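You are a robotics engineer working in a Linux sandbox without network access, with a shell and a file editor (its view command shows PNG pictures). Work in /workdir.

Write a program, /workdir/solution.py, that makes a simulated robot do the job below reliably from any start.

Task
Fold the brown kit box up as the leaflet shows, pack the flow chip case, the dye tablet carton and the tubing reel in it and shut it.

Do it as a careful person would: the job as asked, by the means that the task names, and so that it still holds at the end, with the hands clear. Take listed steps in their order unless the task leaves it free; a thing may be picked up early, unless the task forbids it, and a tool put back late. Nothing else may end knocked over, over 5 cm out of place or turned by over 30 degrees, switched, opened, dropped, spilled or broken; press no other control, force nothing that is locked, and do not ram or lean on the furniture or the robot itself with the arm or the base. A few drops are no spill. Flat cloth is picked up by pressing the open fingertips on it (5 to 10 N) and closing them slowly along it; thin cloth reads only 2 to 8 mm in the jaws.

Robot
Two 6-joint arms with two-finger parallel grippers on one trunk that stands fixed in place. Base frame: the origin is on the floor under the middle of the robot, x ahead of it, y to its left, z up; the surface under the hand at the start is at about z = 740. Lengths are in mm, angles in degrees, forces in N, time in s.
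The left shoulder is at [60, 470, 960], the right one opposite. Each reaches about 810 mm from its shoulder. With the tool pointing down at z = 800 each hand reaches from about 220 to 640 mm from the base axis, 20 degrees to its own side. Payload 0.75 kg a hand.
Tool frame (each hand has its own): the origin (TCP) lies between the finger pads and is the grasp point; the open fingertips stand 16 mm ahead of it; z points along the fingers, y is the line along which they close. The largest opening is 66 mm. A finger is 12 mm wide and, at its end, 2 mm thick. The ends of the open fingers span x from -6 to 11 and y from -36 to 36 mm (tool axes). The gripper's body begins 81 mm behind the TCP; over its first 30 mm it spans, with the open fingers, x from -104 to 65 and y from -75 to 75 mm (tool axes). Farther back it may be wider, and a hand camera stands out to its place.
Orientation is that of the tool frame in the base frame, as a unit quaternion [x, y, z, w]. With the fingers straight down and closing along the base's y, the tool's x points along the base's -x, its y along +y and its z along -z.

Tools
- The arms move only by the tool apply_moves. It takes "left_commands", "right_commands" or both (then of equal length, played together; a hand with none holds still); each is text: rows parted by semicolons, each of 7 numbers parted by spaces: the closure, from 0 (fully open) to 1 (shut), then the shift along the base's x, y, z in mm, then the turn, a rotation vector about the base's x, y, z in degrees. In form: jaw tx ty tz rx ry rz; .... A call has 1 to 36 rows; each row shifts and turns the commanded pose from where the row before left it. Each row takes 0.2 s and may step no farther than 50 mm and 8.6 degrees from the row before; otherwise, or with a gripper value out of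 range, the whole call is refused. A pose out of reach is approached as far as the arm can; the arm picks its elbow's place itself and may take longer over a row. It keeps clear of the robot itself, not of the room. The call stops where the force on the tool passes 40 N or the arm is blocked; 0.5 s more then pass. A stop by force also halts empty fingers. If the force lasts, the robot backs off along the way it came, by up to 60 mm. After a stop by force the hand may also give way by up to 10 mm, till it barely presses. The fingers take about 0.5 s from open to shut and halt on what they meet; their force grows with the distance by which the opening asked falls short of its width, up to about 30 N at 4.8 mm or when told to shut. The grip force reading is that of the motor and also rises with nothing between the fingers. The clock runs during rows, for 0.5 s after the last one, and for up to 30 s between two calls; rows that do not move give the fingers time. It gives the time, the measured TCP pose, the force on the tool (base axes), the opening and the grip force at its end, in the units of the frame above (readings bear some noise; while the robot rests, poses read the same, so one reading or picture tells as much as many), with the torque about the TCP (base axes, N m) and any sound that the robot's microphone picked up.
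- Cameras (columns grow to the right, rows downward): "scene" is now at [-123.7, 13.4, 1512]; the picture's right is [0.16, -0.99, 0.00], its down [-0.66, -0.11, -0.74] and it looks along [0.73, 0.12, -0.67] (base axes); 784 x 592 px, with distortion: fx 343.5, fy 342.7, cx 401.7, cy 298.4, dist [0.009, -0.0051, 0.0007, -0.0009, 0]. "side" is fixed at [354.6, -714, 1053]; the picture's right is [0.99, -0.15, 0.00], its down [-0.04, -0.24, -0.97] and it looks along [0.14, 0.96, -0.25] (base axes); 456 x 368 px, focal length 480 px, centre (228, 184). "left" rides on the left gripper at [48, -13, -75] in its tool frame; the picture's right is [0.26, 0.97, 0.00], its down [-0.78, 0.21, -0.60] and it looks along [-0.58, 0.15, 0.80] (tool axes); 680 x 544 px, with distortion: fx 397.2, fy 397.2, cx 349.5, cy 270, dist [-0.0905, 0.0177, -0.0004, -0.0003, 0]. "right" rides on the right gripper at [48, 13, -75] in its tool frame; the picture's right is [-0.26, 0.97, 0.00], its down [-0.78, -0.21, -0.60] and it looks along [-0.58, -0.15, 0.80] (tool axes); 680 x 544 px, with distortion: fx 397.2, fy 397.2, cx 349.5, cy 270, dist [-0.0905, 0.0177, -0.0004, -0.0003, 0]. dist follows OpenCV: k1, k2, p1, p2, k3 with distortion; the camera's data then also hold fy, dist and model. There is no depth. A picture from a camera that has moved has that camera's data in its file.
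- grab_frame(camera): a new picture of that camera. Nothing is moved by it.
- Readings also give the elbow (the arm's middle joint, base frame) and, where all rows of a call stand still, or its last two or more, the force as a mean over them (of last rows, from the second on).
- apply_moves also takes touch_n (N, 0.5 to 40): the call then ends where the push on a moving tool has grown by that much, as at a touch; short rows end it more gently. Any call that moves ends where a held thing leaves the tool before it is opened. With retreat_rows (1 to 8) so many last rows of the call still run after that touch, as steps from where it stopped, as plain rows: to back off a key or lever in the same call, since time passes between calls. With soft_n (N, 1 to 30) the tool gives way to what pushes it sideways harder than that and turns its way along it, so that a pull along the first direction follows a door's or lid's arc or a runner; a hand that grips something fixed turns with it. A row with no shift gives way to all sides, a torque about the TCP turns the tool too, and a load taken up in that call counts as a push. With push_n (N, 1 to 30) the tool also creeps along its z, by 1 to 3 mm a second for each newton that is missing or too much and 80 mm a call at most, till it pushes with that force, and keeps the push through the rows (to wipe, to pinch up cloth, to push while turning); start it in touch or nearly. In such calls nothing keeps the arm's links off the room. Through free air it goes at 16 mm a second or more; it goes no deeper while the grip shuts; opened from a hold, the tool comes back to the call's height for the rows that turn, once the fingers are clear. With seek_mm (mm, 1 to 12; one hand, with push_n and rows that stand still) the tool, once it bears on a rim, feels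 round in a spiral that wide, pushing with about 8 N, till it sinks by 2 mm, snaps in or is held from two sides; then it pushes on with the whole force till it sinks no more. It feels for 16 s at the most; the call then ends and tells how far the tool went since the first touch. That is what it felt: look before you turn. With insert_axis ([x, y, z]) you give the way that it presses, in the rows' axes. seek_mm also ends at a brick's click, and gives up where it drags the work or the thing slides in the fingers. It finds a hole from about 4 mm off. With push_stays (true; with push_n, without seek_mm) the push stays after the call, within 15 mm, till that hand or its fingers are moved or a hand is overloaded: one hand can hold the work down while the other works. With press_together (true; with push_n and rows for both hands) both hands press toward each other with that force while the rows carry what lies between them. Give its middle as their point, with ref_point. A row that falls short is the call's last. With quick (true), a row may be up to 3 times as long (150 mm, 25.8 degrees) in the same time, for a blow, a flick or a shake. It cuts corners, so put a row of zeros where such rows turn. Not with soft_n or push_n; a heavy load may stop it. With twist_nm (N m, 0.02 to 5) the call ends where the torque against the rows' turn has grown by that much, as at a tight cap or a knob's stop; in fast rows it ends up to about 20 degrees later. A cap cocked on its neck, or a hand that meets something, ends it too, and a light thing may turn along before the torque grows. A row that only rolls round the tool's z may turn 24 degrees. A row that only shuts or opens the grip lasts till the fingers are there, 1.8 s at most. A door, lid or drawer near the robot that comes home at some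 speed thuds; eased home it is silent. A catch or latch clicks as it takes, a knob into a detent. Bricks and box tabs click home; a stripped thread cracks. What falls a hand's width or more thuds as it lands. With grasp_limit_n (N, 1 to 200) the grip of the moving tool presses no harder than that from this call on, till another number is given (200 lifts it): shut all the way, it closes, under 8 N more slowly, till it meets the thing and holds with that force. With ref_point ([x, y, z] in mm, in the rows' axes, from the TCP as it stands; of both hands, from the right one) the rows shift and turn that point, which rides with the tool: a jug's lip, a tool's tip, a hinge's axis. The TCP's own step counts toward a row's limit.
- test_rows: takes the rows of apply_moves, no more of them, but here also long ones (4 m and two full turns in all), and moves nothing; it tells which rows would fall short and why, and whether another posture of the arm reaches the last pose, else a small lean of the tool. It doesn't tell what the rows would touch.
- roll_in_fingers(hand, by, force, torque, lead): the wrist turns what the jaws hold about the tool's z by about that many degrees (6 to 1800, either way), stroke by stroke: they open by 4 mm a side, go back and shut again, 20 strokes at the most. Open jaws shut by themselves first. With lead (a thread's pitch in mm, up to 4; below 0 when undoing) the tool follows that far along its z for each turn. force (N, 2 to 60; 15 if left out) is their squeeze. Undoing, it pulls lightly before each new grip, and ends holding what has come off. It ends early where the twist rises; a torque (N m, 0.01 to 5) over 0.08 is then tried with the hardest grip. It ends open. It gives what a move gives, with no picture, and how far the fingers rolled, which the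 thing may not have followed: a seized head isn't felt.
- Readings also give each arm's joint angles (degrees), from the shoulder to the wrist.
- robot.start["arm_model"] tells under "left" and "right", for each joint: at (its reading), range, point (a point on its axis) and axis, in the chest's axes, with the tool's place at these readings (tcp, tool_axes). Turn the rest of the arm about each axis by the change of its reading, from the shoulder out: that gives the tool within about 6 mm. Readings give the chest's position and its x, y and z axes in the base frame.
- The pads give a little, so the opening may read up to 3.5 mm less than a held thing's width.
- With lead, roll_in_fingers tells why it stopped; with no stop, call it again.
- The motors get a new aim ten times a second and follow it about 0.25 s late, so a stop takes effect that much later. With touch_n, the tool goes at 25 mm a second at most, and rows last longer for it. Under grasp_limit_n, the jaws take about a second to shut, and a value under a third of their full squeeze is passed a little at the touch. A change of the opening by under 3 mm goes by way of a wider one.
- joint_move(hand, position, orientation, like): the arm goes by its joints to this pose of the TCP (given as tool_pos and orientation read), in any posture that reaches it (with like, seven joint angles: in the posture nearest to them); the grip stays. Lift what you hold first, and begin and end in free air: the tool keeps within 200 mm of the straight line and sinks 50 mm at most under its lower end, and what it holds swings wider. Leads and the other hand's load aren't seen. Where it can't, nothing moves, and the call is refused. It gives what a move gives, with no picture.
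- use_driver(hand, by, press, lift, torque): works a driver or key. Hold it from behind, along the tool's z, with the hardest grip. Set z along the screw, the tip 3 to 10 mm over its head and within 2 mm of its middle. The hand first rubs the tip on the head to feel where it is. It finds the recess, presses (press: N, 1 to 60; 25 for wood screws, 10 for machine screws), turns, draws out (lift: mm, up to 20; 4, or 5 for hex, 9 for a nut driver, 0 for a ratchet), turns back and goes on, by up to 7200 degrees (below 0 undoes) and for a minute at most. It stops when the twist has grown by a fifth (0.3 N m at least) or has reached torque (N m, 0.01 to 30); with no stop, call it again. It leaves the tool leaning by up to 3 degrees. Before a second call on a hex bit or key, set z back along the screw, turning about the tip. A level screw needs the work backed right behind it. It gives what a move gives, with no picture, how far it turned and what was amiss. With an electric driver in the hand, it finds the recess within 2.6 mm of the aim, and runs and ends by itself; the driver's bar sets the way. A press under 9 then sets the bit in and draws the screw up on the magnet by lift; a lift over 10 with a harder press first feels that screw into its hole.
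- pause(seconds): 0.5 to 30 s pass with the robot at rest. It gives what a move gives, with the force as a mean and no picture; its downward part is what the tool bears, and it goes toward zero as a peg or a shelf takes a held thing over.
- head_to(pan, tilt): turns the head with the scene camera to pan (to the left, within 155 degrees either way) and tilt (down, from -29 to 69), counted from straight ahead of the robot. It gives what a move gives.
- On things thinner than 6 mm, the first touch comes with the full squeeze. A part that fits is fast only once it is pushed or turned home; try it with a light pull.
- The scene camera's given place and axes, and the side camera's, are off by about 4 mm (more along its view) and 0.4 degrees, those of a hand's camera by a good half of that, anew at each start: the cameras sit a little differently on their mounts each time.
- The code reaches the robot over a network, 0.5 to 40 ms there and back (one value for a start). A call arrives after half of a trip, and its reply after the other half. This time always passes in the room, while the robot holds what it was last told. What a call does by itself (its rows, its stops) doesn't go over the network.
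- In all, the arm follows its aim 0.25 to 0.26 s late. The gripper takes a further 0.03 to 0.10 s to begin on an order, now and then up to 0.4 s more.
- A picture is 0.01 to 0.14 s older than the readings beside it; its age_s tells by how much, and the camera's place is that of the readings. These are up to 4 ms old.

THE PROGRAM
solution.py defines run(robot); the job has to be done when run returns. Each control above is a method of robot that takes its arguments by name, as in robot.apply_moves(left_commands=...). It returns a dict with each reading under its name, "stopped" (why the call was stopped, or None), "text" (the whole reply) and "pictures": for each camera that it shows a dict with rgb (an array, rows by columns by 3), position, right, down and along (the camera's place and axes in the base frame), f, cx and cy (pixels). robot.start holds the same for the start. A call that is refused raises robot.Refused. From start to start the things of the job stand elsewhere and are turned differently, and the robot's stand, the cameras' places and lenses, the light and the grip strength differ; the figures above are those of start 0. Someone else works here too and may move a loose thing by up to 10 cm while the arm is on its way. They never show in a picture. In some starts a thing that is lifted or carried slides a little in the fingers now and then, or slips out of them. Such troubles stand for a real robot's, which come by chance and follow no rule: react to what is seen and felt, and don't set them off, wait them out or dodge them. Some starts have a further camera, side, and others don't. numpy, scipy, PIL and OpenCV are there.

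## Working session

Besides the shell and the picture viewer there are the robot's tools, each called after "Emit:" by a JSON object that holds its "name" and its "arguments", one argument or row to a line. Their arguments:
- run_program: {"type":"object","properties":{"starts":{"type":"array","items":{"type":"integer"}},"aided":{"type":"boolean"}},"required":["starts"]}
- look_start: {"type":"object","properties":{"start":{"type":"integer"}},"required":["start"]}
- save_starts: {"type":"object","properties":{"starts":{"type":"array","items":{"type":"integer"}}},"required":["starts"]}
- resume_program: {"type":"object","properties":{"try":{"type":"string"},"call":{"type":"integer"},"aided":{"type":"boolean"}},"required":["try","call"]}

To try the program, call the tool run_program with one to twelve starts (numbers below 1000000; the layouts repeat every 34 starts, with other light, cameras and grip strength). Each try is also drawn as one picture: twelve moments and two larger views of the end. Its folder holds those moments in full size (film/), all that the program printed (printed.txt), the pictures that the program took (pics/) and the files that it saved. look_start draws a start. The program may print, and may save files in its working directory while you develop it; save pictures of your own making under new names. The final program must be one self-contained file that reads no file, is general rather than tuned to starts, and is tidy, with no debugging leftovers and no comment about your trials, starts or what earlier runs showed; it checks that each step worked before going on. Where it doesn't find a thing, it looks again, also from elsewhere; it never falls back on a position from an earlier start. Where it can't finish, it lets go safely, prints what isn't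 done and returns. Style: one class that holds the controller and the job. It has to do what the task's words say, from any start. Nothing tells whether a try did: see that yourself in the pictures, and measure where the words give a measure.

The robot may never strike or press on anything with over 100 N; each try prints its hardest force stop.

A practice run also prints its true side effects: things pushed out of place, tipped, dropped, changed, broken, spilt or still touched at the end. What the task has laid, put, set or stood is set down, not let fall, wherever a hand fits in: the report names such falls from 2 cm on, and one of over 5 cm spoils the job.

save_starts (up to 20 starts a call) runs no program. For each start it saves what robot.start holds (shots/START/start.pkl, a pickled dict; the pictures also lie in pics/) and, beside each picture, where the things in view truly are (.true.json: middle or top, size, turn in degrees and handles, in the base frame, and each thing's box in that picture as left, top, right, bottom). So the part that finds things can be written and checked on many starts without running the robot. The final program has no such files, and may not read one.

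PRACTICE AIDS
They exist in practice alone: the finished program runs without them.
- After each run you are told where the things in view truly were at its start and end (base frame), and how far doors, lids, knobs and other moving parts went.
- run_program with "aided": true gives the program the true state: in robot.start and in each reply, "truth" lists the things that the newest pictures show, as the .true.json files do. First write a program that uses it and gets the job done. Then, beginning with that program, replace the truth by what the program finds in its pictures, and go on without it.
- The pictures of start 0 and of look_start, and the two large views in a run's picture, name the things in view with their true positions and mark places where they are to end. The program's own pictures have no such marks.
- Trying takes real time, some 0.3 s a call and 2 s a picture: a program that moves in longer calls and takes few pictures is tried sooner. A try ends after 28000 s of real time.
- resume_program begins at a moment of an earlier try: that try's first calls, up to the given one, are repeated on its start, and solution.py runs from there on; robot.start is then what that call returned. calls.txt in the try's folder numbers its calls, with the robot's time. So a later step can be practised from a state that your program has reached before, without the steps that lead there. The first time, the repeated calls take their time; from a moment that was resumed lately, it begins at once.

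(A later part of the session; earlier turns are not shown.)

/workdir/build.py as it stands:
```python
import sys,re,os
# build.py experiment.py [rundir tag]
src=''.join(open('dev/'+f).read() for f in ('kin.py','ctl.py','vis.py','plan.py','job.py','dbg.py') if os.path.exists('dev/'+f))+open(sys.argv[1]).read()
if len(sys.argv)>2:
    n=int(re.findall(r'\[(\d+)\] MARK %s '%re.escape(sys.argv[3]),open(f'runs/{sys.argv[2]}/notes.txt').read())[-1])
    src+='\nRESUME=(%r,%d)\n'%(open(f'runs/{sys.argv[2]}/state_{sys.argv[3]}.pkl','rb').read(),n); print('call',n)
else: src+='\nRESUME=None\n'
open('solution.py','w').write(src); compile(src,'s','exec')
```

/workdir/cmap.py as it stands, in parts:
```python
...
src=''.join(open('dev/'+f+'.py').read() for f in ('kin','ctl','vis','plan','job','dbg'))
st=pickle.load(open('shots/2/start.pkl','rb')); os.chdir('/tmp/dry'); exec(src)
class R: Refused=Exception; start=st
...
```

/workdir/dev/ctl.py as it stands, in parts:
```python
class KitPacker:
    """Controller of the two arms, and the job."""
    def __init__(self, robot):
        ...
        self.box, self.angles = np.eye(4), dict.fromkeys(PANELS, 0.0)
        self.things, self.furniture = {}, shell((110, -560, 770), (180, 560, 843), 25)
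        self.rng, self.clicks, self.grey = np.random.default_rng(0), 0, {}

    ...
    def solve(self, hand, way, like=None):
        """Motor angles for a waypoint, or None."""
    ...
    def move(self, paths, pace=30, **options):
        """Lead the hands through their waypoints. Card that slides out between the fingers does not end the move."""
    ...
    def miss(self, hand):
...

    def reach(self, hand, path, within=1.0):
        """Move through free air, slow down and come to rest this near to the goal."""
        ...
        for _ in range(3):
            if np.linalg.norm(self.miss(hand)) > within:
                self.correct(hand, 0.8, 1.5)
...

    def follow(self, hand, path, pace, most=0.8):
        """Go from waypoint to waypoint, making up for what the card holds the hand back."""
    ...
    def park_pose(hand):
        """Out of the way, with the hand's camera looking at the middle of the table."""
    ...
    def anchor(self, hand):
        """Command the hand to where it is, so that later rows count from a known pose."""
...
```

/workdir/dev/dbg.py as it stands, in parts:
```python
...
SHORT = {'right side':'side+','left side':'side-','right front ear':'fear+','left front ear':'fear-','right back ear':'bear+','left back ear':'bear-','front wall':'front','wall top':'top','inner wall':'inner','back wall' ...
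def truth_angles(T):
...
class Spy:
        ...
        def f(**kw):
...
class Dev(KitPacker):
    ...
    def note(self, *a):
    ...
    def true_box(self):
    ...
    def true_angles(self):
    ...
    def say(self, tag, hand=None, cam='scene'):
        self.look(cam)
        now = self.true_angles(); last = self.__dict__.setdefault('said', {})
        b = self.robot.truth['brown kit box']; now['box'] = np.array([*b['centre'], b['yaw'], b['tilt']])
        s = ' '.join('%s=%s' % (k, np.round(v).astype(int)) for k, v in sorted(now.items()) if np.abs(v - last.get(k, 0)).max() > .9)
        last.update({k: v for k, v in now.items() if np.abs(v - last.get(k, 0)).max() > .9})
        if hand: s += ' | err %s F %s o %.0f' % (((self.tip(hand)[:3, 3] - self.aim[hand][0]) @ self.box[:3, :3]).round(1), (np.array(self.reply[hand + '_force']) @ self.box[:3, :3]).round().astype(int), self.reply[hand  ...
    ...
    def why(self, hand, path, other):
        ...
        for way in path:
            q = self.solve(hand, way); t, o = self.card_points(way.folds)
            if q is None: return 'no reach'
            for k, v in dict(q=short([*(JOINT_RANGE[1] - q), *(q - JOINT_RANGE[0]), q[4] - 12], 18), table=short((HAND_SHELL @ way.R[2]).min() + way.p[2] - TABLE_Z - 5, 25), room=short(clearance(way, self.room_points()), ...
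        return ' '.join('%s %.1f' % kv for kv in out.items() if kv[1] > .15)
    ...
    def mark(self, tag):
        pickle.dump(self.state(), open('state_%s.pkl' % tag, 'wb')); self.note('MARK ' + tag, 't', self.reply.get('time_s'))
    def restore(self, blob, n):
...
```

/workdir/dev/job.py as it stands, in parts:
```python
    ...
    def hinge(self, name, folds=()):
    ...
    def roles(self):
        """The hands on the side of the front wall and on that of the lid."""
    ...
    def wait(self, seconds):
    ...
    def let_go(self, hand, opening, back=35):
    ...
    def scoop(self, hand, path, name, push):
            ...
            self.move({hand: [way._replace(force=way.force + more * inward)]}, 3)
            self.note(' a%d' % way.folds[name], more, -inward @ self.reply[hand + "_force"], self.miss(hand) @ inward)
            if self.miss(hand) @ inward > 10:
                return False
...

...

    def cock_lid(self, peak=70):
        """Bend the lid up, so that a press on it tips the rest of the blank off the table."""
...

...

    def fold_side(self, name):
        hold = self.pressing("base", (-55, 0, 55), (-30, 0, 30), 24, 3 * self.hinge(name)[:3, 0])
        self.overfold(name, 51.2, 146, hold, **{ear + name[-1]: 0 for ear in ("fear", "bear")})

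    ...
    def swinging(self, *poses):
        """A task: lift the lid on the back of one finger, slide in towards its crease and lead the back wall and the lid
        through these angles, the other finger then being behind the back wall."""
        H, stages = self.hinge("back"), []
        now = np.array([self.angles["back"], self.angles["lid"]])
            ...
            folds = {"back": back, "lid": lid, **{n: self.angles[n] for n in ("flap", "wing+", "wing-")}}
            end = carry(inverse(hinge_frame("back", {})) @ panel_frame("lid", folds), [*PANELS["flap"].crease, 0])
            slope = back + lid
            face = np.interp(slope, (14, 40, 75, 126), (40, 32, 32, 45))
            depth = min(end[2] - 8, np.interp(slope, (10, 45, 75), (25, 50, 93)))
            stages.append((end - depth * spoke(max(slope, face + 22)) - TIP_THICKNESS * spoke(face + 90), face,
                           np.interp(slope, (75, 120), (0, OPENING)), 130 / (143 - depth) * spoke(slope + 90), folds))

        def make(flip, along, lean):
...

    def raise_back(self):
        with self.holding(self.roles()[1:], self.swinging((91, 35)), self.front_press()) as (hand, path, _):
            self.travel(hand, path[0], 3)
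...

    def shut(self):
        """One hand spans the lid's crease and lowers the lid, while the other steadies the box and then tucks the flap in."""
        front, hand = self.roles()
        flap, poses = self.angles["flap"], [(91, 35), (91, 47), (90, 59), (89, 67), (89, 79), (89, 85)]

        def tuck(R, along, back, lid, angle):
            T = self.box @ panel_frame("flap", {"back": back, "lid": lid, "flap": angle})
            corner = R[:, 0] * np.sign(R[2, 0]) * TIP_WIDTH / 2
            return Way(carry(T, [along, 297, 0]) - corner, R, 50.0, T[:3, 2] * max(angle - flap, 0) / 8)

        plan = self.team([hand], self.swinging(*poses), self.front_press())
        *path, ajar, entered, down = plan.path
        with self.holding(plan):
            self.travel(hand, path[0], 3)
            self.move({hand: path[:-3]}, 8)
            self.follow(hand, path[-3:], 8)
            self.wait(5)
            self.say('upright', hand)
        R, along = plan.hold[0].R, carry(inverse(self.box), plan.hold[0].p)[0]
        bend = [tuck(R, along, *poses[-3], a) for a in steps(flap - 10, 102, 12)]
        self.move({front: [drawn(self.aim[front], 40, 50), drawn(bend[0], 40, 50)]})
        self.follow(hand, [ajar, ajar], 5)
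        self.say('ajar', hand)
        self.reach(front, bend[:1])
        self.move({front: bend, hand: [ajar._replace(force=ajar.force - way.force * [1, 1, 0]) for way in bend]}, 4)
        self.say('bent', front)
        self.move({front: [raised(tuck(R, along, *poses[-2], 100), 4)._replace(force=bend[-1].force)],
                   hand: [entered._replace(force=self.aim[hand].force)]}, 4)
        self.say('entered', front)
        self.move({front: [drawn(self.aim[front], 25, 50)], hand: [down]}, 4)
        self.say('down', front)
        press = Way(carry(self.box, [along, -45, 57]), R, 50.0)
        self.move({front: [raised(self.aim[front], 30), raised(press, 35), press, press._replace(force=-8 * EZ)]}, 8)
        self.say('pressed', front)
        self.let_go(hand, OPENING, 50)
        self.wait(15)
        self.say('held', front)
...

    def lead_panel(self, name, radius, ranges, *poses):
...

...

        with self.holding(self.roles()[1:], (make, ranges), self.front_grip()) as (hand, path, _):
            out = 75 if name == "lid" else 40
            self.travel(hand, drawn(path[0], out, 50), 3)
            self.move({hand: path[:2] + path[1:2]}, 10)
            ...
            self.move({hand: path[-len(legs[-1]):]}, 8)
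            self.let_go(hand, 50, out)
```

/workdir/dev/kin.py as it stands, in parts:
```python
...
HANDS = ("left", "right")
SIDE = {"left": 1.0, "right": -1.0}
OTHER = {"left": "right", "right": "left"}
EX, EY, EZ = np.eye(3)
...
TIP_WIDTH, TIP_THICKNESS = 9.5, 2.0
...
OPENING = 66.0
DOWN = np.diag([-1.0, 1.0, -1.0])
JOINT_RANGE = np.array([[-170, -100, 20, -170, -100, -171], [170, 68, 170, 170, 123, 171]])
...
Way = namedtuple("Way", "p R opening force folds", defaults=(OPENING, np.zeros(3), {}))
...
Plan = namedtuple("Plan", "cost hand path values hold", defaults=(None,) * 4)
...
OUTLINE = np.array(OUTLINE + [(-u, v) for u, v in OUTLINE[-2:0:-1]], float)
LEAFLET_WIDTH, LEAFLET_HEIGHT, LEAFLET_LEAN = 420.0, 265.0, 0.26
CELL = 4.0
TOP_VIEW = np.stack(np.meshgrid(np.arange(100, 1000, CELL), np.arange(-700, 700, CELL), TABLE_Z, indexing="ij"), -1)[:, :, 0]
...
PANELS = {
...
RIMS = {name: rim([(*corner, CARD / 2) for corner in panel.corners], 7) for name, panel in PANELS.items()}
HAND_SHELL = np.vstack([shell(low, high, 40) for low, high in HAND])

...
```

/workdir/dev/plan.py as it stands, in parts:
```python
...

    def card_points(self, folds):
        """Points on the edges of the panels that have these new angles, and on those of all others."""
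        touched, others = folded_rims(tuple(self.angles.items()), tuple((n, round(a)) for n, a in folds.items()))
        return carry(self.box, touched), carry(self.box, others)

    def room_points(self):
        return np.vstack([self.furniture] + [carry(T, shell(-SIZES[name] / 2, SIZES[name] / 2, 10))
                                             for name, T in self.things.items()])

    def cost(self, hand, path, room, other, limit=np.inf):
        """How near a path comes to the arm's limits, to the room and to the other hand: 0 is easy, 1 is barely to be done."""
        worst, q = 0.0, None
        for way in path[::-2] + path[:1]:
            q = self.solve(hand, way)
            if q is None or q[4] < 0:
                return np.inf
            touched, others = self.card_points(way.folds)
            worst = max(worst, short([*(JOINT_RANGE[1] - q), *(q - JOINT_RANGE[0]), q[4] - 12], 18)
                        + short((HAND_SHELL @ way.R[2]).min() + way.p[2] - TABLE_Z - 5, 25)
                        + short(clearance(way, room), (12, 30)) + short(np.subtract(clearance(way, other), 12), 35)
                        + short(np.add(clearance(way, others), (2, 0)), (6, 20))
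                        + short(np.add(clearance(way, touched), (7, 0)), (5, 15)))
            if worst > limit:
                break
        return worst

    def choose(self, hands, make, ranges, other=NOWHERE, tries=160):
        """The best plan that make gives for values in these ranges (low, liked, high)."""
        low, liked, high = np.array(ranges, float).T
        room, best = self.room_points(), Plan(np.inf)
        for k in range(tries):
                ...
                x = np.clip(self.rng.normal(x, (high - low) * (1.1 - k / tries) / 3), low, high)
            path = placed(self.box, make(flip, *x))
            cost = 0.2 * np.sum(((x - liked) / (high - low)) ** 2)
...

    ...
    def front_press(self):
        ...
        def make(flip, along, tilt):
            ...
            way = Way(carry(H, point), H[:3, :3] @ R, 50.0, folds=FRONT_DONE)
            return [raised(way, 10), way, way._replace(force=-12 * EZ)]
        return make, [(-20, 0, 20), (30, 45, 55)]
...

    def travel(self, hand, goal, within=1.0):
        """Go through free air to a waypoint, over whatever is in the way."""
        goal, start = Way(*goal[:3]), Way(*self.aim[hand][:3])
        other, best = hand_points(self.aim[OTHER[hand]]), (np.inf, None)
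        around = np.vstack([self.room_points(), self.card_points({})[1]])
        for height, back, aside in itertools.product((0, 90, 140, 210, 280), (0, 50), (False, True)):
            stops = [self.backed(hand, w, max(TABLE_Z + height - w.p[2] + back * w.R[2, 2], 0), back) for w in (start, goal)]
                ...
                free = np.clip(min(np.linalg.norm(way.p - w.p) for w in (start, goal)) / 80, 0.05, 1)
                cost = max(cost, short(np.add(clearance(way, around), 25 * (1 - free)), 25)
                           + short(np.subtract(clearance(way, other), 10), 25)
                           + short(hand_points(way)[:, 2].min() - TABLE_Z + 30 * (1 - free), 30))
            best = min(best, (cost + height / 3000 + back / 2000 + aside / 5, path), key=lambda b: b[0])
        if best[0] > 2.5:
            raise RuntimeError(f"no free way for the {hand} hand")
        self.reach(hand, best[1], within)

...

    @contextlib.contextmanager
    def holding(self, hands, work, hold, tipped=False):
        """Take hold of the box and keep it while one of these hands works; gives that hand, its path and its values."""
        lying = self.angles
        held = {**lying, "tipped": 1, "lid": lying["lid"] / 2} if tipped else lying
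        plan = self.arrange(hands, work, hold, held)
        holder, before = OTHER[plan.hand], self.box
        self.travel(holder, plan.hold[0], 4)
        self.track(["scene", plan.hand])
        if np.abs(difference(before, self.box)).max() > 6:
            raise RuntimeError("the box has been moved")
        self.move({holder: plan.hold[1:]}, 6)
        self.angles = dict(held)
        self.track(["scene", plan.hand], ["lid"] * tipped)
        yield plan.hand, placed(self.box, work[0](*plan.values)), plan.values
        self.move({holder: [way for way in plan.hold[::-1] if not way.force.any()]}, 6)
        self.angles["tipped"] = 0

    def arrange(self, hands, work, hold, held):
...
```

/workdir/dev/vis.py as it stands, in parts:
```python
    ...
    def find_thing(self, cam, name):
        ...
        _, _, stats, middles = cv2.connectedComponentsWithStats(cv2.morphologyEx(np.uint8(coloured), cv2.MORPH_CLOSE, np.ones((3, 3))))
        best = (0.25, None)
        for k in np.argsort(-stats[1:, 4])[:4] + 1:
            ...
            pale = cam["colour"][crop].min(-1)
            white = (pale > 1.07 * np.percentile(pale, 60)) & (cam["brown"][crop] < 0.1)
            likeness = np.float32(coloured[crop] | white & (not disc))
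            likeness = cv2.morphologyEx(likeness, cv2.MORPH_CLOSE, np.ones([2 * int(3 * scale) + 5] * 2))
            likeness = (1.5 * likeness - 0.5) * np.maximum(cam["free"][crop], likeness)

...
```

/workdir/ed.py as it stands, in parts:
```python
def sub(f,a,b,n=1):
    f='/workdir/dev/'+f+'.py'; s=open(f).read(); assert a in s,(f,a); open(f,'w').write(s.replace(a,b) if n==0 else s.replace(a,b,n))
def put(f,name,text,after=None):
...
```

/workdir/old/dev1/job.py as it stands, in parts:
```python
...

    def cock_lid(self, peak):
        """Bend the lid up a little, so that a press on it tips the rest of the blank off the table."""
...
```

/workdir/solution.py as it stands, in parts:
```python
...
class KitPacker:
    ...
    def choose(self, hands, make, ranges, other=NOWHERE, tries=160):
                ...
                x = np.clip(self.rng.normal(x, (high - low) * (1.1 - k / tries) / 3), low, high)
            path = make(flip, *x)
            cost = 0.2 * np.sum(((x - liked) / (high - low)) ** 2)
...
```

View /tmp/m.png

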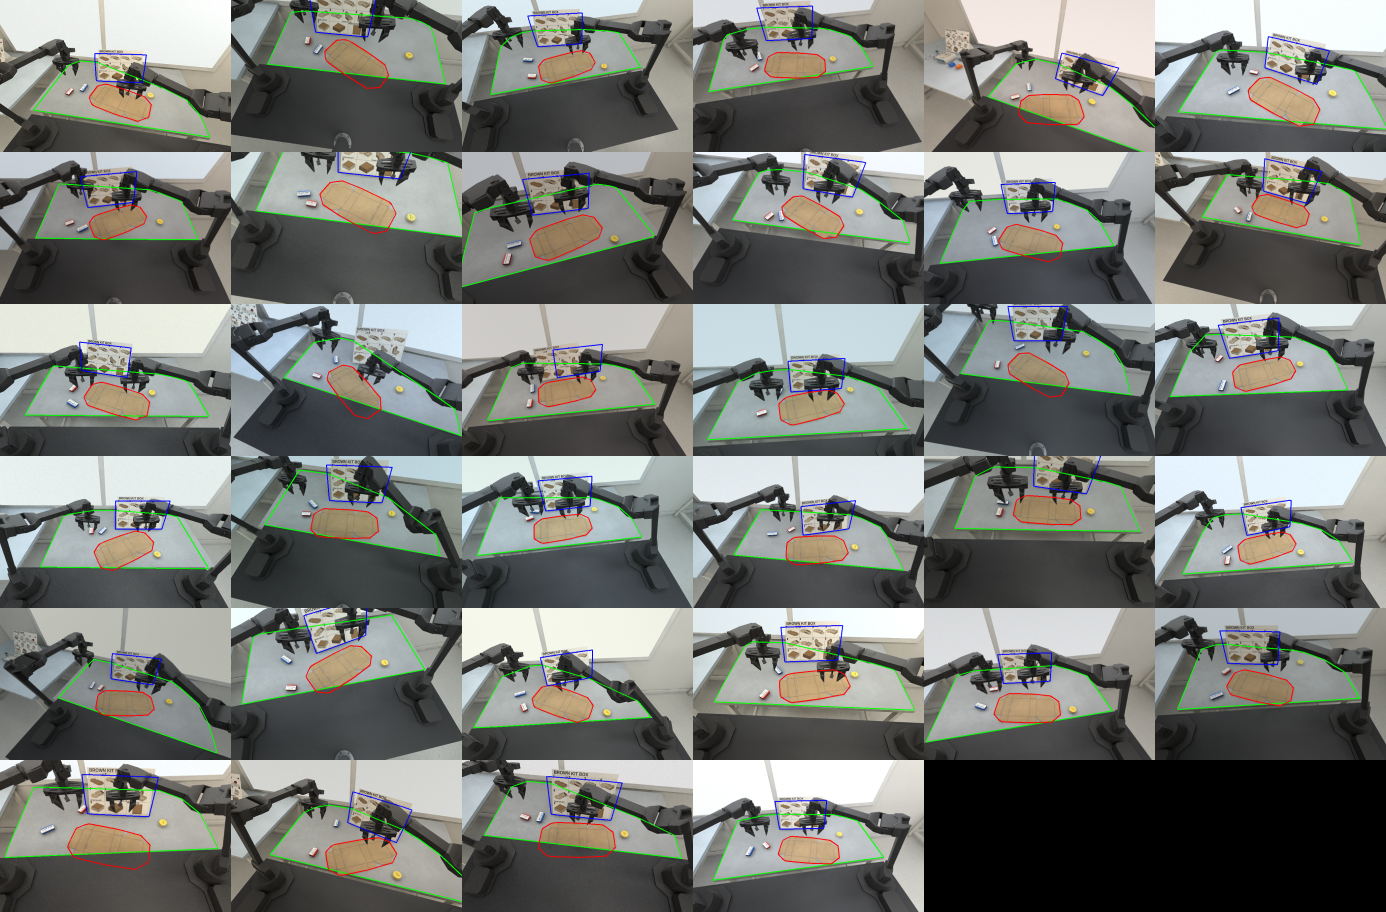

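```bash
cd /workdir && cat > p.py <<'E'
from ed import *
sub('kin','420.0, 265.0, 0.26','420.0, 297.0, 0.26')
sub('kin','CELL = 4.0','''SLOTS = {"tubing reel": (41, -15), "flow chip case": (-23, 26), "dye tablet carton": (-28, -23)}
WORK_ZONE = np.array([(-170, -235, 0), (170, -235, 0), (170, 300, 0), (110, 450, 0), (-110, 450, 0), (-170, 300, 0)])
CAMERAS = ("scene",) + HANDS
CELL = 4.0''')
sub('kin','HAND_SHELL = np','PLATE = shell((110, -560, 770), (180, 560, 843), 25)\nHAND_SHELL = np')
sub('ctl','self.things, self.furniture = {}, shell((110, -560, 770), (180, 560, 843), 25)','self.things, self.table, self.leaflet = {}, NOWHERE, NOWHERE')
sub('vis','''            white = (pale > 1.07 * np.percentile(pale, 60)) & (cam["brown"][crop] < 0.1)
''','''            neutral = np.abs(cam["brown"][crop]) < 0.08
            white = neutral & (pale > 1.07 * np.percentile(np.append(pale[neutral & (pale > 0.6)], 1), 45))
''')
sub('vis','(1.5 * likeness - 0.5) *','(1.5 * likeness - 0.5 + coloured[crop]) *')
sub('vis','best = (0.25, None)','best = (0.5, None)')
put('plan','card_points','''
    def card_points(self, folds):
        """Points, in the box's axes, on the edges of the panels that have these new angles, and on those of all others."""
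        if folds is None:
            return NOWHERE, NOWHERE
        return folded_rims(tuple(self.angles.items()), tuple((name, round(a)) for name, a in folds.items()))
''')
put('plan','room_points','''
    def room_points(self):
        return np.vstack([PLATE, self.leaflet] + [carry(T, shell(-SIZES[name] / 2, SIZES[name] / 2, 12))
                                                  for name, T in self.things.items()])
''')
put('plan','cost','''
    def cost(self, hand, path, room, other, limit=np.inf):
        """How near a path comes to the arm's limits, the room, the card and the other hand: 0 is easy, 1 is barely to be done."""
        worst = 0.0
        for local in path[::-1] if len(path) < 5 else path[::-2] + path[:1]:
            way, = placed(self.box, [local])
            q = self.solve(hand, way)
            if q is None or q[4] < 0:
                return np.inf
            touched, others = self.card_points(way.folds)
            worst = max(worst, short([*(JOINT_RANGE[1] - q), *(q - JOINT_RANGE[0]), q[4] - 12], 18)
                        + short((HAND_SHELL @ way.R[2]).min() + way.p[2] - TABLE_Z - 5, 25)
                        + short(clearance(way, room), (12, 30)) + short(np.subtract(clearance(way, other), 12), 35)
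                        + short(np.add(clearance(local, others), (2, 0)), (6, 20))
                        + short(np.add(clearance(local, touched), (7, 0)), (5, 15)))
            if worst > limit:
                break
        return worst
''')
sub('plan','other=NOWHERE, tries=160):','other=NOWHERE, tries=160, avoid=NOWHERE):')
sub('plan','room, best = self.room_points(), Plan(np.inf)','room, best = np.vstack([self.room_points(), avoid]), Plan(np.inf)')
sub('plan','path = placed(self.box, make(flip, *x))','path = make(flip, *x)')
put('plan','team','''
    def team(self, hands, work, hold):
        """The best plan for one of these hands to do the first task while the other hand does the second."""
        best, apart = Plan(np.inf), {}
        middle = carry(self.box, hold[0](1, *np.array(hold[1])[:, 1])[-1].p)
        for attempt, hand in itertools.product(range(4), hands):
            if best.cost < 0.15 * attempt:
                break
            if attempt % 2 == 0:
                apart[hand] = shell(*middle + np.outer([-1, 1], [60, 20, 60]) + [0, -SIDE[hand] * (130 - 25 * attempt), 120], 30)
            first = self.choose([hand], *work, apart[hand])
            if first.hand is None:
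                continue
            path = first.path
            moved = np.vstack([self.card_points(way.folds)[0] for way in path[::-2]])
            swept = np.vstack([hand_points(way) for way in path[::-2] + [raised(path[0], 40)]])
            second = self.choose([OTHER[hand]], *hold, carry(self.box, swept), 60 * len(hold[1]), carry(self.box, moved[moved[:, 2] > 10]))
            if second.hand:
                apart[hand] = carry(self.box, hand_points(second.path[-1]))
                cost = self.cost(hand, path, self.room_points(), NOWHERE) + second.cost
                best = min(best, first._replace(cost=cost, hold=second.path), key=lambda plan: plan.cost)
        return best
''')
sub('plan','return [raised(way, 10), way, way._replace(force=-12 * EZ)]','return [raised(drawn(way, 22, 50), 3), raised(way, 3), way, way._replace(force=-12 * EZ)]')
sub('plan','def travel(self, hand, goal, within=1.0):','def travel(self, hand, goal, near=1.0, load=0.0):')
sub('plan','over whatever is in the way."""','over whatever is in the way. A load in the fingers is this long."""')
sub('plan','self.card_points({})[1]])\n        for height, back, aside in itertools.product((0, 90, 140, 210, 280)','carry(self.box, self.card_points({})[1])])\n        for height, back, aside in itertools.product((0, 45, 90, 140, 220, 290)')
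sub('plan','''                           + short(hand_points(way)[:, 2].min() - TABLE_Z + 30 * (1 - free), 30))
''','''                           + short(hand_points(way)[:, 2].min() - TABLE_Z + 20 * (1 - free), 20)
                           + short(way.p[2] - under.max(initial=0) - 4, 12))
''')
sub('plan','''                cost = max(cost, short(np.add''','''                under = around[np.linalg.norm((around - way.p)[:, :2], axis=1) < 0.6 * load, 2]
                cost = max(cost, short(np.add''')
sub('plan','self.reach(hand, best[1], within)','self.note("travel", hand, best[0]) if best[0] > .6 else 0\n        self.reach(hand, best[1], near)')
sub('ctl','def reach(self, hand, path, within=1.0):','def reach(self, hand, path, near=1.0):')
sub('ctl','> within:','> near:')
put('plan','holding','''
    @contextlib.contextmanager
    def holding(self, hands, work, hold, tipped=False):
        """Take hold of the box and keep it while one of these hands works; gives that hand, its path and its values."""
        held = {"tipped": 1, "lid": self.angles["lid"] / 2} if tipped else {}
        plan = self.arrange(hands, work, hold, held)
        holder, before = OTHER[plan.hand], self.box
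        self.travel(holder, placed(self.box, plan.hold)[0], 4)
        self.track(["scene", plan.hand])
        if np.abs(difference(before, self.box)).max() > 6:
            raise RuntimeError("the box has been moved")
        hold = placed(self.box, plan.hold)
        self.move({holder: hold[1:]}, 6)
        self.angles.update(held)
        self.track(["scene", plan.hand], *["lid"] * tipped)
        yield plan.hand, placed(self.box, plan.path), plan.values
        self.move({holder: [way for way in hold[::-1] if not way.force.any()]}, 6)
''')
put('plan','arrange','''
    def plan_at(self, box, folds, *tasks):
        """The best plan for two tasks if the box lay there and had these angles."""
        kept = self.box, self.angles
        self.box, self.angles = box, {**self.angles, **folds}
        plan = self.team(*tasks)
        self.box, self.angles = kept
        return plan

    def arrange(self, hands, work, hold, folds):
        """The plan for two tasks. Where there is no room for them, the box is first slid to where there is."""
        plan = self.plan_at(self.box, folds, hands, work, hold)
        self.note('plan', plan.hand, plan.cost, np.round(plan.values) if plan.hand else '')
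        if plan.cost > 3:
            raise RuntimeError("the hands have no room")
        return plan
''')
sub('job','''            end = carry(inverse(hinge_frame("back", {})) @ panel_frame("lid", folds), [*PANELS["flap"].crease, 0])
            slope = back + lid
            face = np.interp(slope, (14, 40, 75, 126), (40, 32, 32, 45))
            depth = min(end[2] - 8, np.interp(slope, (10, 45, 75), (25, 50, 93)))
            stages.append((end - depth * spoke(max(slope, face + 22)) - TIP_THICKNESS * spoke(face + 90), face,
                           np.interp(slope, (75, 120), (0, OPENING)), 130 / (143 - depth) * spoke(slope + 90), folds))
''','''            end = carry(inverse(H) @ panel_frame("lid", folds), [0, PANELS["lid"].crease[1] + length, 0])
            slope = back + lid
            face = np.interp(slope, (14, 40, 129, 157), (40, 32, 32, 45))
            depth = min(end[2] - 8, np.interp(slope, (10, 45, 75, 175), (25, 50, 84, 96)))
            force = 130 / (length - depth) * spoke(np.interp(slope, (0, 138, 149), (90, 228, 270)))
            stages.append((end - depth * spoke(max(slope, face + 22)) - TIP_THICKNESS * spoke(face + 90), face,
                           np.interp(slope, (75, 105), (0, OPENING)), force, folds))
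''')
sub('job','H, stages = self.hinge("back"), []','H, stages, length = self.hinge("back"), [], 143 if self.angles["flap"] > 20 else 187')
sub('job','''    def raise_back(self):
        with self.holding(self.roles()[1:], self.swinging((91, 35)), self.front_press())''','''    def raise_back(self):
        with self.holding(self.roles()[1:], self.swinging((91, 38)), self.front_press())''')
put('job','shut','''
    def shut(self):
        """One hand spans the lid's crease and lowers the lid, while the other steadies the box and then tucks the flap in."""
        front, hand = self.roles()
        flap, poses = self.angles["flap"], [(91, 38), (91, 47), (90, 59), (89, 67), (89, 79), (89, 85)]
        with self.holding([hand], self.swinging(*poses), self.front_press()) as (_, (*path, ajar, entered, down), _):
            self.travel(hand, path[0], 3)
            self.move({hand: path[:-3]}, 8)
            self.follow(hand, path[-3:], 8)
            self.wait(5)
            self.say('upright', hand)
        R, along = self.aim[front].R, carry(inverse(self.box), self.aim[front].p)[0]

        def tuck(back, lid, angle):
            T = self.box @ panel_frame("flap", {"back": back, "lid": lid, "flap": angle})
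            corner = R[:, 0] * np.sign(R[2, 0]) * TIP_WIDTH / 2
            return Way(carry(T, [along, 297, 0]) - corner, R, 50.0, T[:3, 2] * max(angle - flap, 0) / 8)

        bend = [tuck(*poses[-3], a) for a in steps(flap - 10, 102, 12)]
        self.move({front: [drawn(self.aim[front], 25, 50), drawn(bend[0], 40, 50)]})
        self.follow(hand, [ajar, ajar], 5)
        self.say('ajar', hand)
        self.reach(front, bend[:1])
        self.move({front: bend}, 4)
        self.say('bent', front)
        self.move({front: [raised(tuck(*poses[-2], 100), 4)._replace(force=bend[-1].force)], hand: [entered]}, 4)
        self.say('entered', front)
        self.move({front: [drawn(self.aim[front], 25, 50)], hand: [down]}, 4)
        self.say('down', front)
        press = Way(carry(self.box, [along, -45, 57]), R, 50.0)
        self.move({front: [raised(self.aim[front], 30), raised(press, 35), press, press._replace(force=-8 * EZ)]}, 8)
        self.say('pressed', front)
        self.let_go(hand, OPENING, 50)
        self.wait(15)
        self.move({front: [press, raised(press, 25)]}, 3)
''')
sub('job','''        out = 75 if name == "lid" else 40
''','') if 0 else 0
sub('job','''            out = 75 if name == "lid" else 40
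            self.travel(hand, drawn(path[0], out, 50), 3)''','''            self.travel(hand, drawn(path[0], 40, 50), 3)''')
sub('job','self.let_go(hand, 50, out)','self.let_go(hand, 50, 40)')
open('dev/main.py','w').write('''
    # ------------------------------------------------------------------ moving things

    def sliding(self, source, goal, height, opening, force, us, vs, twists):
        """A task: press both fingertips on what lies in the frame source, and slide it into the frame goal."""
        way_there = difference(source, goal)[[0, 1, 2, 5]]
        frames = [inverse(self.box) @ source @ flat(*part) for part in steps(0 * way_there, way_there, 25)]

        def make(flip, u, v, lean, twist):
            way = Way(np.array([u, v, 0]), turn(EZ, twist + 90 * flip) @ turn(EY, lean) @ DOWN, opening)
            way = raised(way, height - lowest(way))
            slid = [placed(T, [way._replace(force=-force * EZ, folds=None)])[0] for T in frames]
            return placed(frames[0], [raised(way, 10), way]) + slid
        return make, [us, vs, (-40, 0, 40), twists]

    def slide(self, task):
        plan = self.choose(HANDS, *task, tries=400)
        self.note('slide', plan.hand, plan.cost, np.round(plan.values) if plan.hand else '')
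        if plan.cost > 2:
            raise RuntimeError("no hand can slide it")
        hand, path = plan.hand, placed(self.box, plan.path)
        self.travel(hand, path[0], 2)
        self.move({hand: path[1:3]}, 4)
        pull = -0.3 * path[-1].force[2] * unit(path[-1].p - path[2].p + 1e-6)
        self.move({hand: [way._replace(force=way.force + pull) for way in path[2:]]}, 6)
        self.move({hand: [path[-1], raised(path[-1], 3), raised(path[-1], 20)]}, 6)

    def slide_box(self, goal):
        self.slide(self.sliding(self.box, goal, CARD, 62.0, 12, (-30, 0, 30), (-10, 30, 40), (-100, 0, 100)))

    def carrying(self, name, source, goal, any_way):
        """A task: take a thing across its width and set it down in the frame goal, or turned from that."""
        length, width, height = SIZES[name]
        source, goal, disc = inverse(self.box) @ source, inverse(self.box) @ goal, length == width

        def make(flip, lean, twist, spin):
            grip = Way(np.zeros(3), turn(EZ, twist * disc + 90 + 90 * flip) @ turn(EY, lean) @ DOWN, min(width + 22, OPENING))
            grip = raised(grip, (1.5 if disc else 4) - height / 2 - lowest(grip))
            take, = placed(source, [grip])
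            give, = placed(goal @ flat(0, 0, 0, spin if disc or any_way else 180 * round(spin / 180)), [drawn(grip, 0, width + 8)])
            return [take, raised(take, 25), raised(give, 25 if any_way else 65), give]
        return make, [(-40, 0, 40), (-100, 0, 100), (-180, 0, 180)]

    def find_things(self, *cameras):
        """Look for the things with these cameras, till all are seen."""
        self.things = {}
        for camera in cameras:
            if len(self.things) < len(SIZES):
                cam = self.look(camera)
                found = {name: self.find_thing(cam, name) for name in SIZES if name not in self.things}
                self.things.update({name: T for name, T in found.items() if T is not None})

    def move_thing(self, name, goal, any_way=False):
        """Pick a thing up after a close look at it and set it down at the goal. One that lies too far off is slid nearer."""
        source, (length, width, height) = self.things.pop(name), SIZES[name]
        plan = self.choose(HANDS, *self.carrying(name, source, goal, any_way), tries=600)
        self.note('carry', name, plan.hand, plan.cost, np.round(plan.values) if plan.hand else '')
        if plan.cost > 1.2:
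            return self.slide(self.sliding(source, self.free_spot(source, []), height / 2, length - 24, 6,
                                           (-1, 0, 1), (-1, 0, 1), (-100, 0, 100) if length == width else (-5, 0, 5)))
        hand = plan.hand
        self.travel(hand, self.backed(hand, self.viewpoint(hand, source[:3, 3], self.box[:3, :3] @ plan.path[0].R, 150), 35, 0), 8)
        seen = self.find_thing(self.look(hand), name)
        if seen is None or np.linalg.norm((seen - source)[:3, 3]) > 25:
            raise RuntimeError(f"the {name} is not where it was")
        seen = seen @ flat(0, 0, 0, 180 * round((heading(source) - heading(seen)) / 180))
        self.note('seen', difference(source, seen)[[0, 1, 5]], self.score)
        take, lifted, over, give = placed(self.box, self.carrying(name, seen, goal, any_way)[0](*plan.values))
        self.reach(hand, [lifted])
        self.move({hand: [take]}, 6)
        if self.miss(hand)[2] > 7:
            raise RuntimeError(f"the fingers have come down on the {name}")
        take, lifted, over, held = (drawn(way, 0, 0.0) for way in (take, lifted, over, give))
        self.move({hand: [take] * 6}, 45, grasp_limit_n=15)
        self.check_grip(hand, name)
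        self.move({hand: [lifted]}, 8)
        self.check_grip(hand, name)
        self.travel(hand, over, 1.5, length)
        self.check_grip(hand, name)
        self.follow(hand, [raised(held, 22), raised(held, -1)], 7)
        self.move({hand: [give] * 3 + [drawn(give, over.p[2] - give.p[2], give.opening)]}, 8, grasp_limit_n=200)

    def check_grip(self, hand, name):
        self.say('grip', hand)
        if self.reply[hand + "_opening"] < 10:
            raise RuntimeError(f"the {name} is not in the fingers")

    def free_spot(self, source, zones):
        """The nearest place within easy reach that is clear of these zones, the blank, the leaflet and the things."""
        spots = TOP_VIEW[55:115:3, 35:-35:3].reshape(-1, 3)
        apart = np.linalg.norm(spots[:, None, :2] - self.room_points()[::3, :2], axis=2).min(1)
        room = np.min([apart - 105, within(self.table, spots) - 70]
                      + [-within(zone, spots) - 45 for zone in zones + [footprint(self.box)]], 0)
        x, y, _ = spots[np.argmin(np.linalg.norm(spots - source[:3, 3], axis=1) - 20 * np.minimum(room, 0))]
        return flat(x, y, source[2, 3], heading(source))

    # ------------------------------------------------------------------ the job

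    def withdraw(self):
        """Let go of whatever is held and draw both hands back along their fingers."""
        for hand in HANDS:
            way = self.aim[hand]
            if np.linalg.norm(way.p - self.park_pose(hand).p) > 5:
                way = drawn(way, 0, min(max(way.opening, self.reply[hand + "_opening"] + 12), OPENING))
                with contextlib.suppress(RuntimeError):
                    self.move({hand: [way, way, self.backed(hand, way, 5, 45)]}, 8, grasp_limit_n=200)

    def attempt(self, action, *arguments):
        """Do something, let go if it goes wrong, and take the hands out of the way."""
        self.note('DO', action.__name__, *[a for a in arguments if np.isscalar(a)])
        try:
            action(*arguments)
        except RuntimeError as setback:
            print("Setback:", setback)
            self.note('SETBACK', setback)
            self.withdraw()
        self.angles["tipped"] = 0
        self.park(*HANDS)

    def fold(self, name, least, action, *arguments, peak=None):
        """Fold a panel, again and farther if need be, till it is seen to rest at this angle at least."""
        for attempt in range(4):
            if self.angles[name] >= least:
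                return
            self.attempt(action, *arguments, *[peak + 4 * attempt] if peak else [])
            self.track(CAMERAS, name)
        if self.angles[name] < least - 5:
            raise RuntimeError(f"the {name} panel does not stay folded")

    def station(self):
        """Where the blank is best folded: lying across, between the hands, on the table and clear of the leaflet."""
        side = -np.sign(self.box[1, 1])

        def fault(at):
            box = flat(at[0], side * at[1], self.box[2, 3], 90 + 90 * side + at[2])
            gap = -within(footprint(box), self.leaflet[self.leaflet[:, 2] < TABLE_Z + 5]).max(initial=-999)
            edge = within(self.table, carry(box, [(0, -180, 0), (0, 315, 0)])).min()
            hindering = within(carry(box, WORK_ZONE), [T[:3, 3] for T in self.things.values()]) > -25
            return (np.sum(((np.array(at) - (400, 75, 0)) / (25, 50, 8)) ** 2) + 0.4 * hindering.sum()
                    + 10 * short(gap, 90) + 100 * short(gap, 25) + 100 * short(edge, 125)), box

        return min(map(fault, itertools.product(range(300, 460, 5), range(30, 121, 15), range(-16, 17, 4))), key=lambda f: f[0])[1]

    def survey(self):
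        """Find the blank, the table and the leaflet, turning the head if need be."""
        for pan, tilt in ((0, 55), (25, 55), (-25, 55), (0, 40)):
            self.reply = self.robot.head_to(pan=pan, tilt=tilt)
            cam = self.look("scene")
            if self.find_blank(cam):
                return self.find_room(cam)
        raise RuntimeError("the box is not to be seen")

    def make_room(self):
        """Put the things out of the way and slide the blank to its station."""
        self.find_things(*CAMERAS)
        goal = self.station()
        self.note('station', goal[:2, 3], heading(goal))
        for _ in range(12):
            swept = np.float32(np.vstack([footprint(self.box), footprint(goal)])[:, :2])
            zones = [carry(goal, WORK_ZONE), cv2.convexHull(swept)[:, 0]]
            hindering = [name for name, T in self.things.items() if max(within(zone, [T[:3, 3]]) for zone in zones) > -25]
            if hindering:
                source = self.things.pop(hindering[0])
                spot, self.things[hindering[0]] = self.free_spot(source, zones), source
                self.attempt(self.move_thing, hindering[0], spot, True)
            elif np.abs((goal - self.box)[:2, 3] / (8, 14)).max() > 1 or abs(difference(goal, self.box)[5]) > 3:
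                self.attempt(self.slide_box, goal)
                self.find_blank(self.look("scene"))
            else:
                return
            self.track(CAMERAS)
            self.find_things(*CAMERAS)

    def fold_tray(self):
        for name in ("side+", "side-"):
            if self.angles[name] < 18:
                self.fold("lid", 24, self.cock_lid, peak=70)
                self.fold(name, 18, self.start_side, name)
        for name in ("side+", "side-"):
            self.fold(name, 79, self.fold_side, name, peak=146)
        for name in ("fear+", "fear-"):
            self.fold(name, 78, self.fold_ear, name, peak=150)
        self.fold("front", 30, self.raise_front)
        self.fold("front", 84, self.roll_over)
        for name in ("bear+", "bear-"):
            self.fold(name, 89, self.fold_ear, name, peak=161)

    def fold_lid(self):
        if self.angles["wing+"] < 25:
            self.fold("back", 22, self.raise_back)
        for name, s in (("wing+", 1), ("wing-", -1)):
            self.fold(name, 28, self.lead_panel, name, 24, np.sort(s * np.array([(26, 30, 33), (45, 75, 95)])), {name: 90}, {name: 50})
        self.fold("flap", 22, self.lead_panel, "flap", 20, [(-20, 0, 20), (-40, 0, 40)],
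                  {"back": 5, "lid": 0, "flap": 90}, {"back": 5, "lid": 5, "flap": 50})
        for name in ("wing+", "wing-"):
            self.fold(name, 87, self.fold_on_lid, name, peak=153)
        self.fold("flap", 60, self.fold_on_lid, "flap", peak=114)
        self.fold("back", 22, self.raise_back)

    def packed(self, name):
        return name in self.things and np.all(np.abs(carry(inverse(self.box), self.things[name][:3, 3])[:2]) < (68, 58))

    def pack(self):
        for _ in range(12):
            self.find_things(*CAMERAS)
            left = [name for name in SLOTS if not self.packed(name)]
            if not left:
                return
            name = left[0]
            self.attempt(self.move_thing, name, self.box @ flat(*SLOTS[name], CARD + SIZES[name][2] / 2, 0))
            self.track(CAMERAS)
        raise RuntimeError("not all things are in the box")

    def prepare_arms(self):
        self.move({hand: [self.park_pose(hand)] for hand in HANDS}, 45)
        for hand in HANDS:
            self.anchor(hand)
        self.survey()
        self.calibrate()
''')
sub('job','def cock_lid(self, peak=70):','def cock_lid(self, peak):')
sub('job','def fold_side(self, name):','def fold_side(self, name, peak):')
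sub('job','51.2, 146, hold','51.2, peak, hold')
s=open('build.py').read().replace("'job.py',","'job.py','main.py',"); open('build.py','w').write(s)
put('dbg','cheat','''
    def cheat(self, seen):
        got = truth_angles(seen); self.angles.update(got)
        A, B = [], []
        for k, t in seen.items():
            if k[14:] in SHORT and 'wing' not in k:
                A.append(hinge_frame(SHORT[k[14:]], self.angles)[:3, 3]); B.append(t['pivot'])
        T = self.true_box()
        x = least_squares(lambda x: (carry(nudged(T, [x[0], x[1], 0, 0, 0, x[2]]), A) - B)[:, :2].ravel(), np.zeros(3)).x
        T = nudged(T, [x[0], x[1], 0, 0, 0, x[2]])
        if 'bias' not in self.__dict__: self.bias = self.box @ inverse(T)
        self.box = self.bias @ T
''')
put('dbg','step','''
    def track(self, cameras, *names):
        seen = {}
        for c in cameras:
            self.look(c); seen.update(self.shots[-1]['truth']); self.shots[-1]['track'] = (tuple(cameras), names)
        self.cheat(seen)
        if len(cameras) == 3: self.report('=>', None, truth_angles(seen)); self.mark(str(self.robot.n))
''')
sub('dbg','''        self.look(cam)
        now = self.true_angles(); last''','''        self.look(cam); self.report(tag, hand, self.true_angles())
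    def report(self, tag, hand, now):
        last''')
sub('dbg','''b['yaw'], b['tilt']])
        s = ' '.join('%s=%s' ''','''b['yaw'], b['tilt']])
        now.update({k[:3]: np.array([*t['centre'], t['yaw'], t['tilt']]) for k, t in self.robot.truth.items() if k in SIZES})
        s = ' '.join('%s=%s' ''')
sub('dbg',"self.note('MARK ' + tag, 't', self.reply.get('time_s'))","tag.isdigit() or self.note('MARK ' + tag, 't', self.reply.get('time_s'))")
put('dbg','setup',''); put('dbg','leaf','')
s=open('build.py').read().replace("n=int(re","n=int(sys.argv[3]) if sys.argv[3].isdigit() else int(re"); open('build.py','w').write(s)
sub('job',"            self.note(' a%d' % way.folds[name], more, -inward @ self.reply[hand + \"_force\"], self.miss(hand) @ inward)\n",'')
E
python3 p.py && cat > e22.py <<'E'
def experiment(d):
    if not RESUME:
        d.prepare_arms(); d.note('cal', d.residual, difference(d.true_box(), d.box))
    d.track(CAMERAS)
    if d.angles['lid'] < 5: d.make_room()
    d.fold_tray(); d.fold_lid(); d.pack()
    d.fold('lid', 85, d.shut)
E
python3 build.py e22.py
```

```text
(no output)
```

```bash
cd /workdir && cat > dry.py <<'E'
# dry run of the whole job against an ideal robot: dry.py starts... (V=1 for all notes)
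import sys,pickle,os,time,io,re,numpy as np,multiprocessing as mp
sys.path.insert(0,'/workdir/dev'); from util import truth,start
os.makedirs('/tmp/dry',exist_ok=True)
src=''.join(open('dev/'+f+'.py').read() for f in ('kin','ctl','vis','plan','job','main')); os.chdir('/tmp/dry'); exec(compile(src,'src','exec'))
class D(KitPacker):
    def read_angles(s,h): return s.posture[h]-s.trim[h] if h in s.trim else KitPacker.read_angles(s,h)
    learn_lag=say=track=check_grip=lambda *a,**k:None
    def note(s,*a): s.log.append(a)
    def find_things(s,*a): s.things=dict(s.world)
    def find_thing(s,c,n): return s.world[n]
    def slide_box(s,goal): super().slide_box(goal); s.box=goal
    def sliding(s,source,goal,*a):
        for n,T in s.world.items():
            if T is source: s.world[n]=goal; s.slid=1
        return super().sliding(source,goal,*a)
    def move_thing(s,n,goal,*a):
        s.slid=0; super().move_thing(n,goal,*a)
        if not s.slid: s.world[n]=goal
    def attempt(s,action,*a):
        k=len(s.log); super().attempt(action,*a)
        if any(l[0]=='SETBACK' for l in s.log[k:]): return
        n=a[0] if a and isinstance(a[0],str) else ''
        s.angles.update({'cock_lid':{'lid':38},'start_side':{n:35,'lid':s.angles['lid']-5},'fold_side':{n:83},'fold_ear':{n:92},'raise_front':{'front':48,'top':10,'inner':8},'roll_over':FRONT_DONE,
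          'raise_back':{'back':36,'lid':24},'lead_panel':{n:49} if n!='flap' else {n:45,'back':4,'lid':25},'fold_on_lid':{n:68 if n=='flap' else 92,'lid':s.angles['lid']-4},'shut':{'lid':92,'back':89,'flap':86}}.get(action.__name__,{}))
def job(k):
    st=start(k); T=truth(k)
    class R:
        Refused=Exception; start=st
        def __getattr__(s,k): return lambda **kw: dict(st,stopped=None,text='',left_force=np.zeros(3),right_force=np.zeros(3))
    d=D(R()); d.log=[]; t=time.process_time(); sys.stdout=io.StringIO()
    d.world={n:flat(*T[n]['centre'],T[n]['yaw']) for n in SIZES}
    try:
        d.move({h:[d.park_pose(h)] for h in HANDS},45); d.survey(); d.look=d.find_blank=lambda *a:True
        d.make_room()
        if not os.environ.get('ROOM'): d.fold_tray(); d.fold_lid()
        else: d.angles.update(FRONT_DONE,**{'bear+':92,'bear-':92,'wing+':92,'wing-':92,'flap':68,'back':36,'lid':24})
        d.pack()
        if not os.environ.get('ROOM'): d.attempt(d.shut)
    except Exception as e:
        import traceback; d.log.append(('EXC',repr(e)[:120],[(f.name,f.lineno) for f in traceback.extract_tb(e.__traceback__)][:0:-1][:3]))
    out='%d (%.0fs):'%(k,time.process_time()-t); do=''
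    for l in d.log:
        if l[0]=='DO': do=l[1][:9]+':'+''.join(x[:5] for x in l[2:3] if isinstance(x,str)); out+=' mv' if l[-1] is True else ''
        elif l[0] in('plan','slide','carry','travel'):
            c=[x for x in l if isinstance(x,float)][0]
            if c>.75 or os.environ.get('V') or l[0]=='slide' and 'move' in do: out+=' %s%s=%.1f'%(do,'' if l[0] in('plan','carry') else '/'+l[0],c)
        elif l[0]=='station': out+=' @%d,%d,%d'%(*l[1],l[2]%360)
        else: out+=' [%s %s]'%(do,' '.join(map(str,l))[:200 if l[0]=='EXC' else 30])
    return out[:int(os.environ.get('W',400))]
for o in mp.Pool(2).imap(job,map(int,sys.argv[1:])): print(o)
E
V=1 W=1500 OMP_NUM_THREADS=1 python3 dry.py 2 8
```

```text
2 (6s): @400,105,180 mv move_thin:flow =0.0 [move_thin:flow  EXC AttributeError("'D' object has no attribute 'score'") [('move_thing', 1308), ('move_thing', 18), ('attempt', 1353)]]
8 (6s): @400,75,180 mv move_thin:flow =0.0 [move_thin:flow  EXC AttributeError("'D' object has no attribute 'score'") [('move_thing', 1308), ('move_thing', 18), ('attempt', 1353)]]
```

```bash
cd /workdir && sed -i 's/^class D(KitPacker):/class D(KitPacker):\n    score=0/; s/        elif l\[0\]==.station.:/        elif l[0]=="seen": pass\n&/' dry.py && V=1 W=1500 OMP_NUM_THREADS=1 python3 dry.py 2 8
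```

```text
2 (118s): @400,105,180 mv move_thin:flow =0.0 mv move_thin:dye t=0.0 slide_box:/slide=0.0 cock_lid:=0.0 start_sid:side+=0.0 cock_lid:=0.0 start_sid:side-=0.2 fold_side:side+=0.2 fold_side:side-=0.2 fold_ear:fear+=0.2 fold_ear:fear-=1.6 raise_fro:=0.0 roll_over:=0.8 fold_ear:bear+=0.1 fold_ear:bear-=0.2 raise_bac:=0.1 lead_pane:wing+=0.1 lead_pane:wing-=0.8 lead_pane:flap=0.1 fold_on_l:wing+=0.2 fold_on_l:wing-=0.3 fold_on_l:flap=0.2 raise_bac:=0.5 move_thin:tubin=2.7 move_thin:tubin/slide=0.0 move_thin:tubin=2.9 move_thin:tubin/slide=0.0 move_thin:tubin=2.7 move_thin:tubin/slide=0.0 move_thin:tubin=2.8 move_thin:tubin/slide=0.0 move_thin:tubin=3.5 move_thin:tubin/slide=0.0 move_thin:tubin=2.8 move_thin:tubin/slide=0.0 move_thin:tubin=3.4 move_thin:tubin/slide=0.0 move_thin:tubin=2.8 move_thin:tubin/slide=0.0 move_thin:tubin=2.6 move_thin:tubin/slide=0.0 move_thin:tubin=2.9 move_thin:tubin/slide=0.0 move_thin:tubin=2.9 move_thin:tubin/slide=0.0 move_thin:tubin=2.9 move_thin:tubin/slide=0.0 [move_thin:tubin EXC RuntimeError('not all things are in the box') [('pack', 1453)]]
8 (129s): @400,75,180 mv move_thin:flow =0.0 mv move_thin:dye t=0.0 slide_box:/slide=0.1 cock_lid:=0.0 start_sid:side+=0.0 cock_lid:=0.0 start_sid:side-=0.2 fold_side:side+=0.3 fold_side:side-=0.2 fold_ear:fear+=0.4 fold_ear:fear-=0.9 raise_fro:=0.0 roll_over:=0.7 fold_ear:bear+=0.2 fold_ear:bear-=0.1 raise_bac:=0.1 lead_pane:wing+=0.1 lead_pane:wing-=0.5 lead_pane:flap=0.1 fold_on_l:wing+=0.3 fold_on_l:wing-=0.3 fold_on_l:flap=0.2 raise_bac:=0.5 move_thin:tubin=2.0 move_thin:tubin/slide=0.0 move_thin:tubin=2.1 move_thin:tubin/slide=0.0 move_thin:tubin=1.5 move_thin:tubin/slide=0.0 move_thin:tubin=1.5 move_thin:tubin/slide=0.0 move_thin:tubin=1.5 move_thin:tubin/slide=0.0 move_thin:tubin=1.5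 move_thin:tubin/slide=0.0 move_thin:tubin=1.4 move_thin:tubin/slide=0.0 move_thin:tubin=1.5 move_thin:tubin/slide=0.0 move_thin:tubin=1.4 move_thin:tubin/slide=0.0 move_thin:tubin=1.5 move_thin:tubin/slide=0.0 move_thin:tubin=1.4 move_thin:tubin/slide=0.0 move_thin:tubin=1.5 move_thin:tubin/slide=0.0 [move_thin:tubin EXC RuntimeError('not all things are in the box') [('pack', 1453)]]
```

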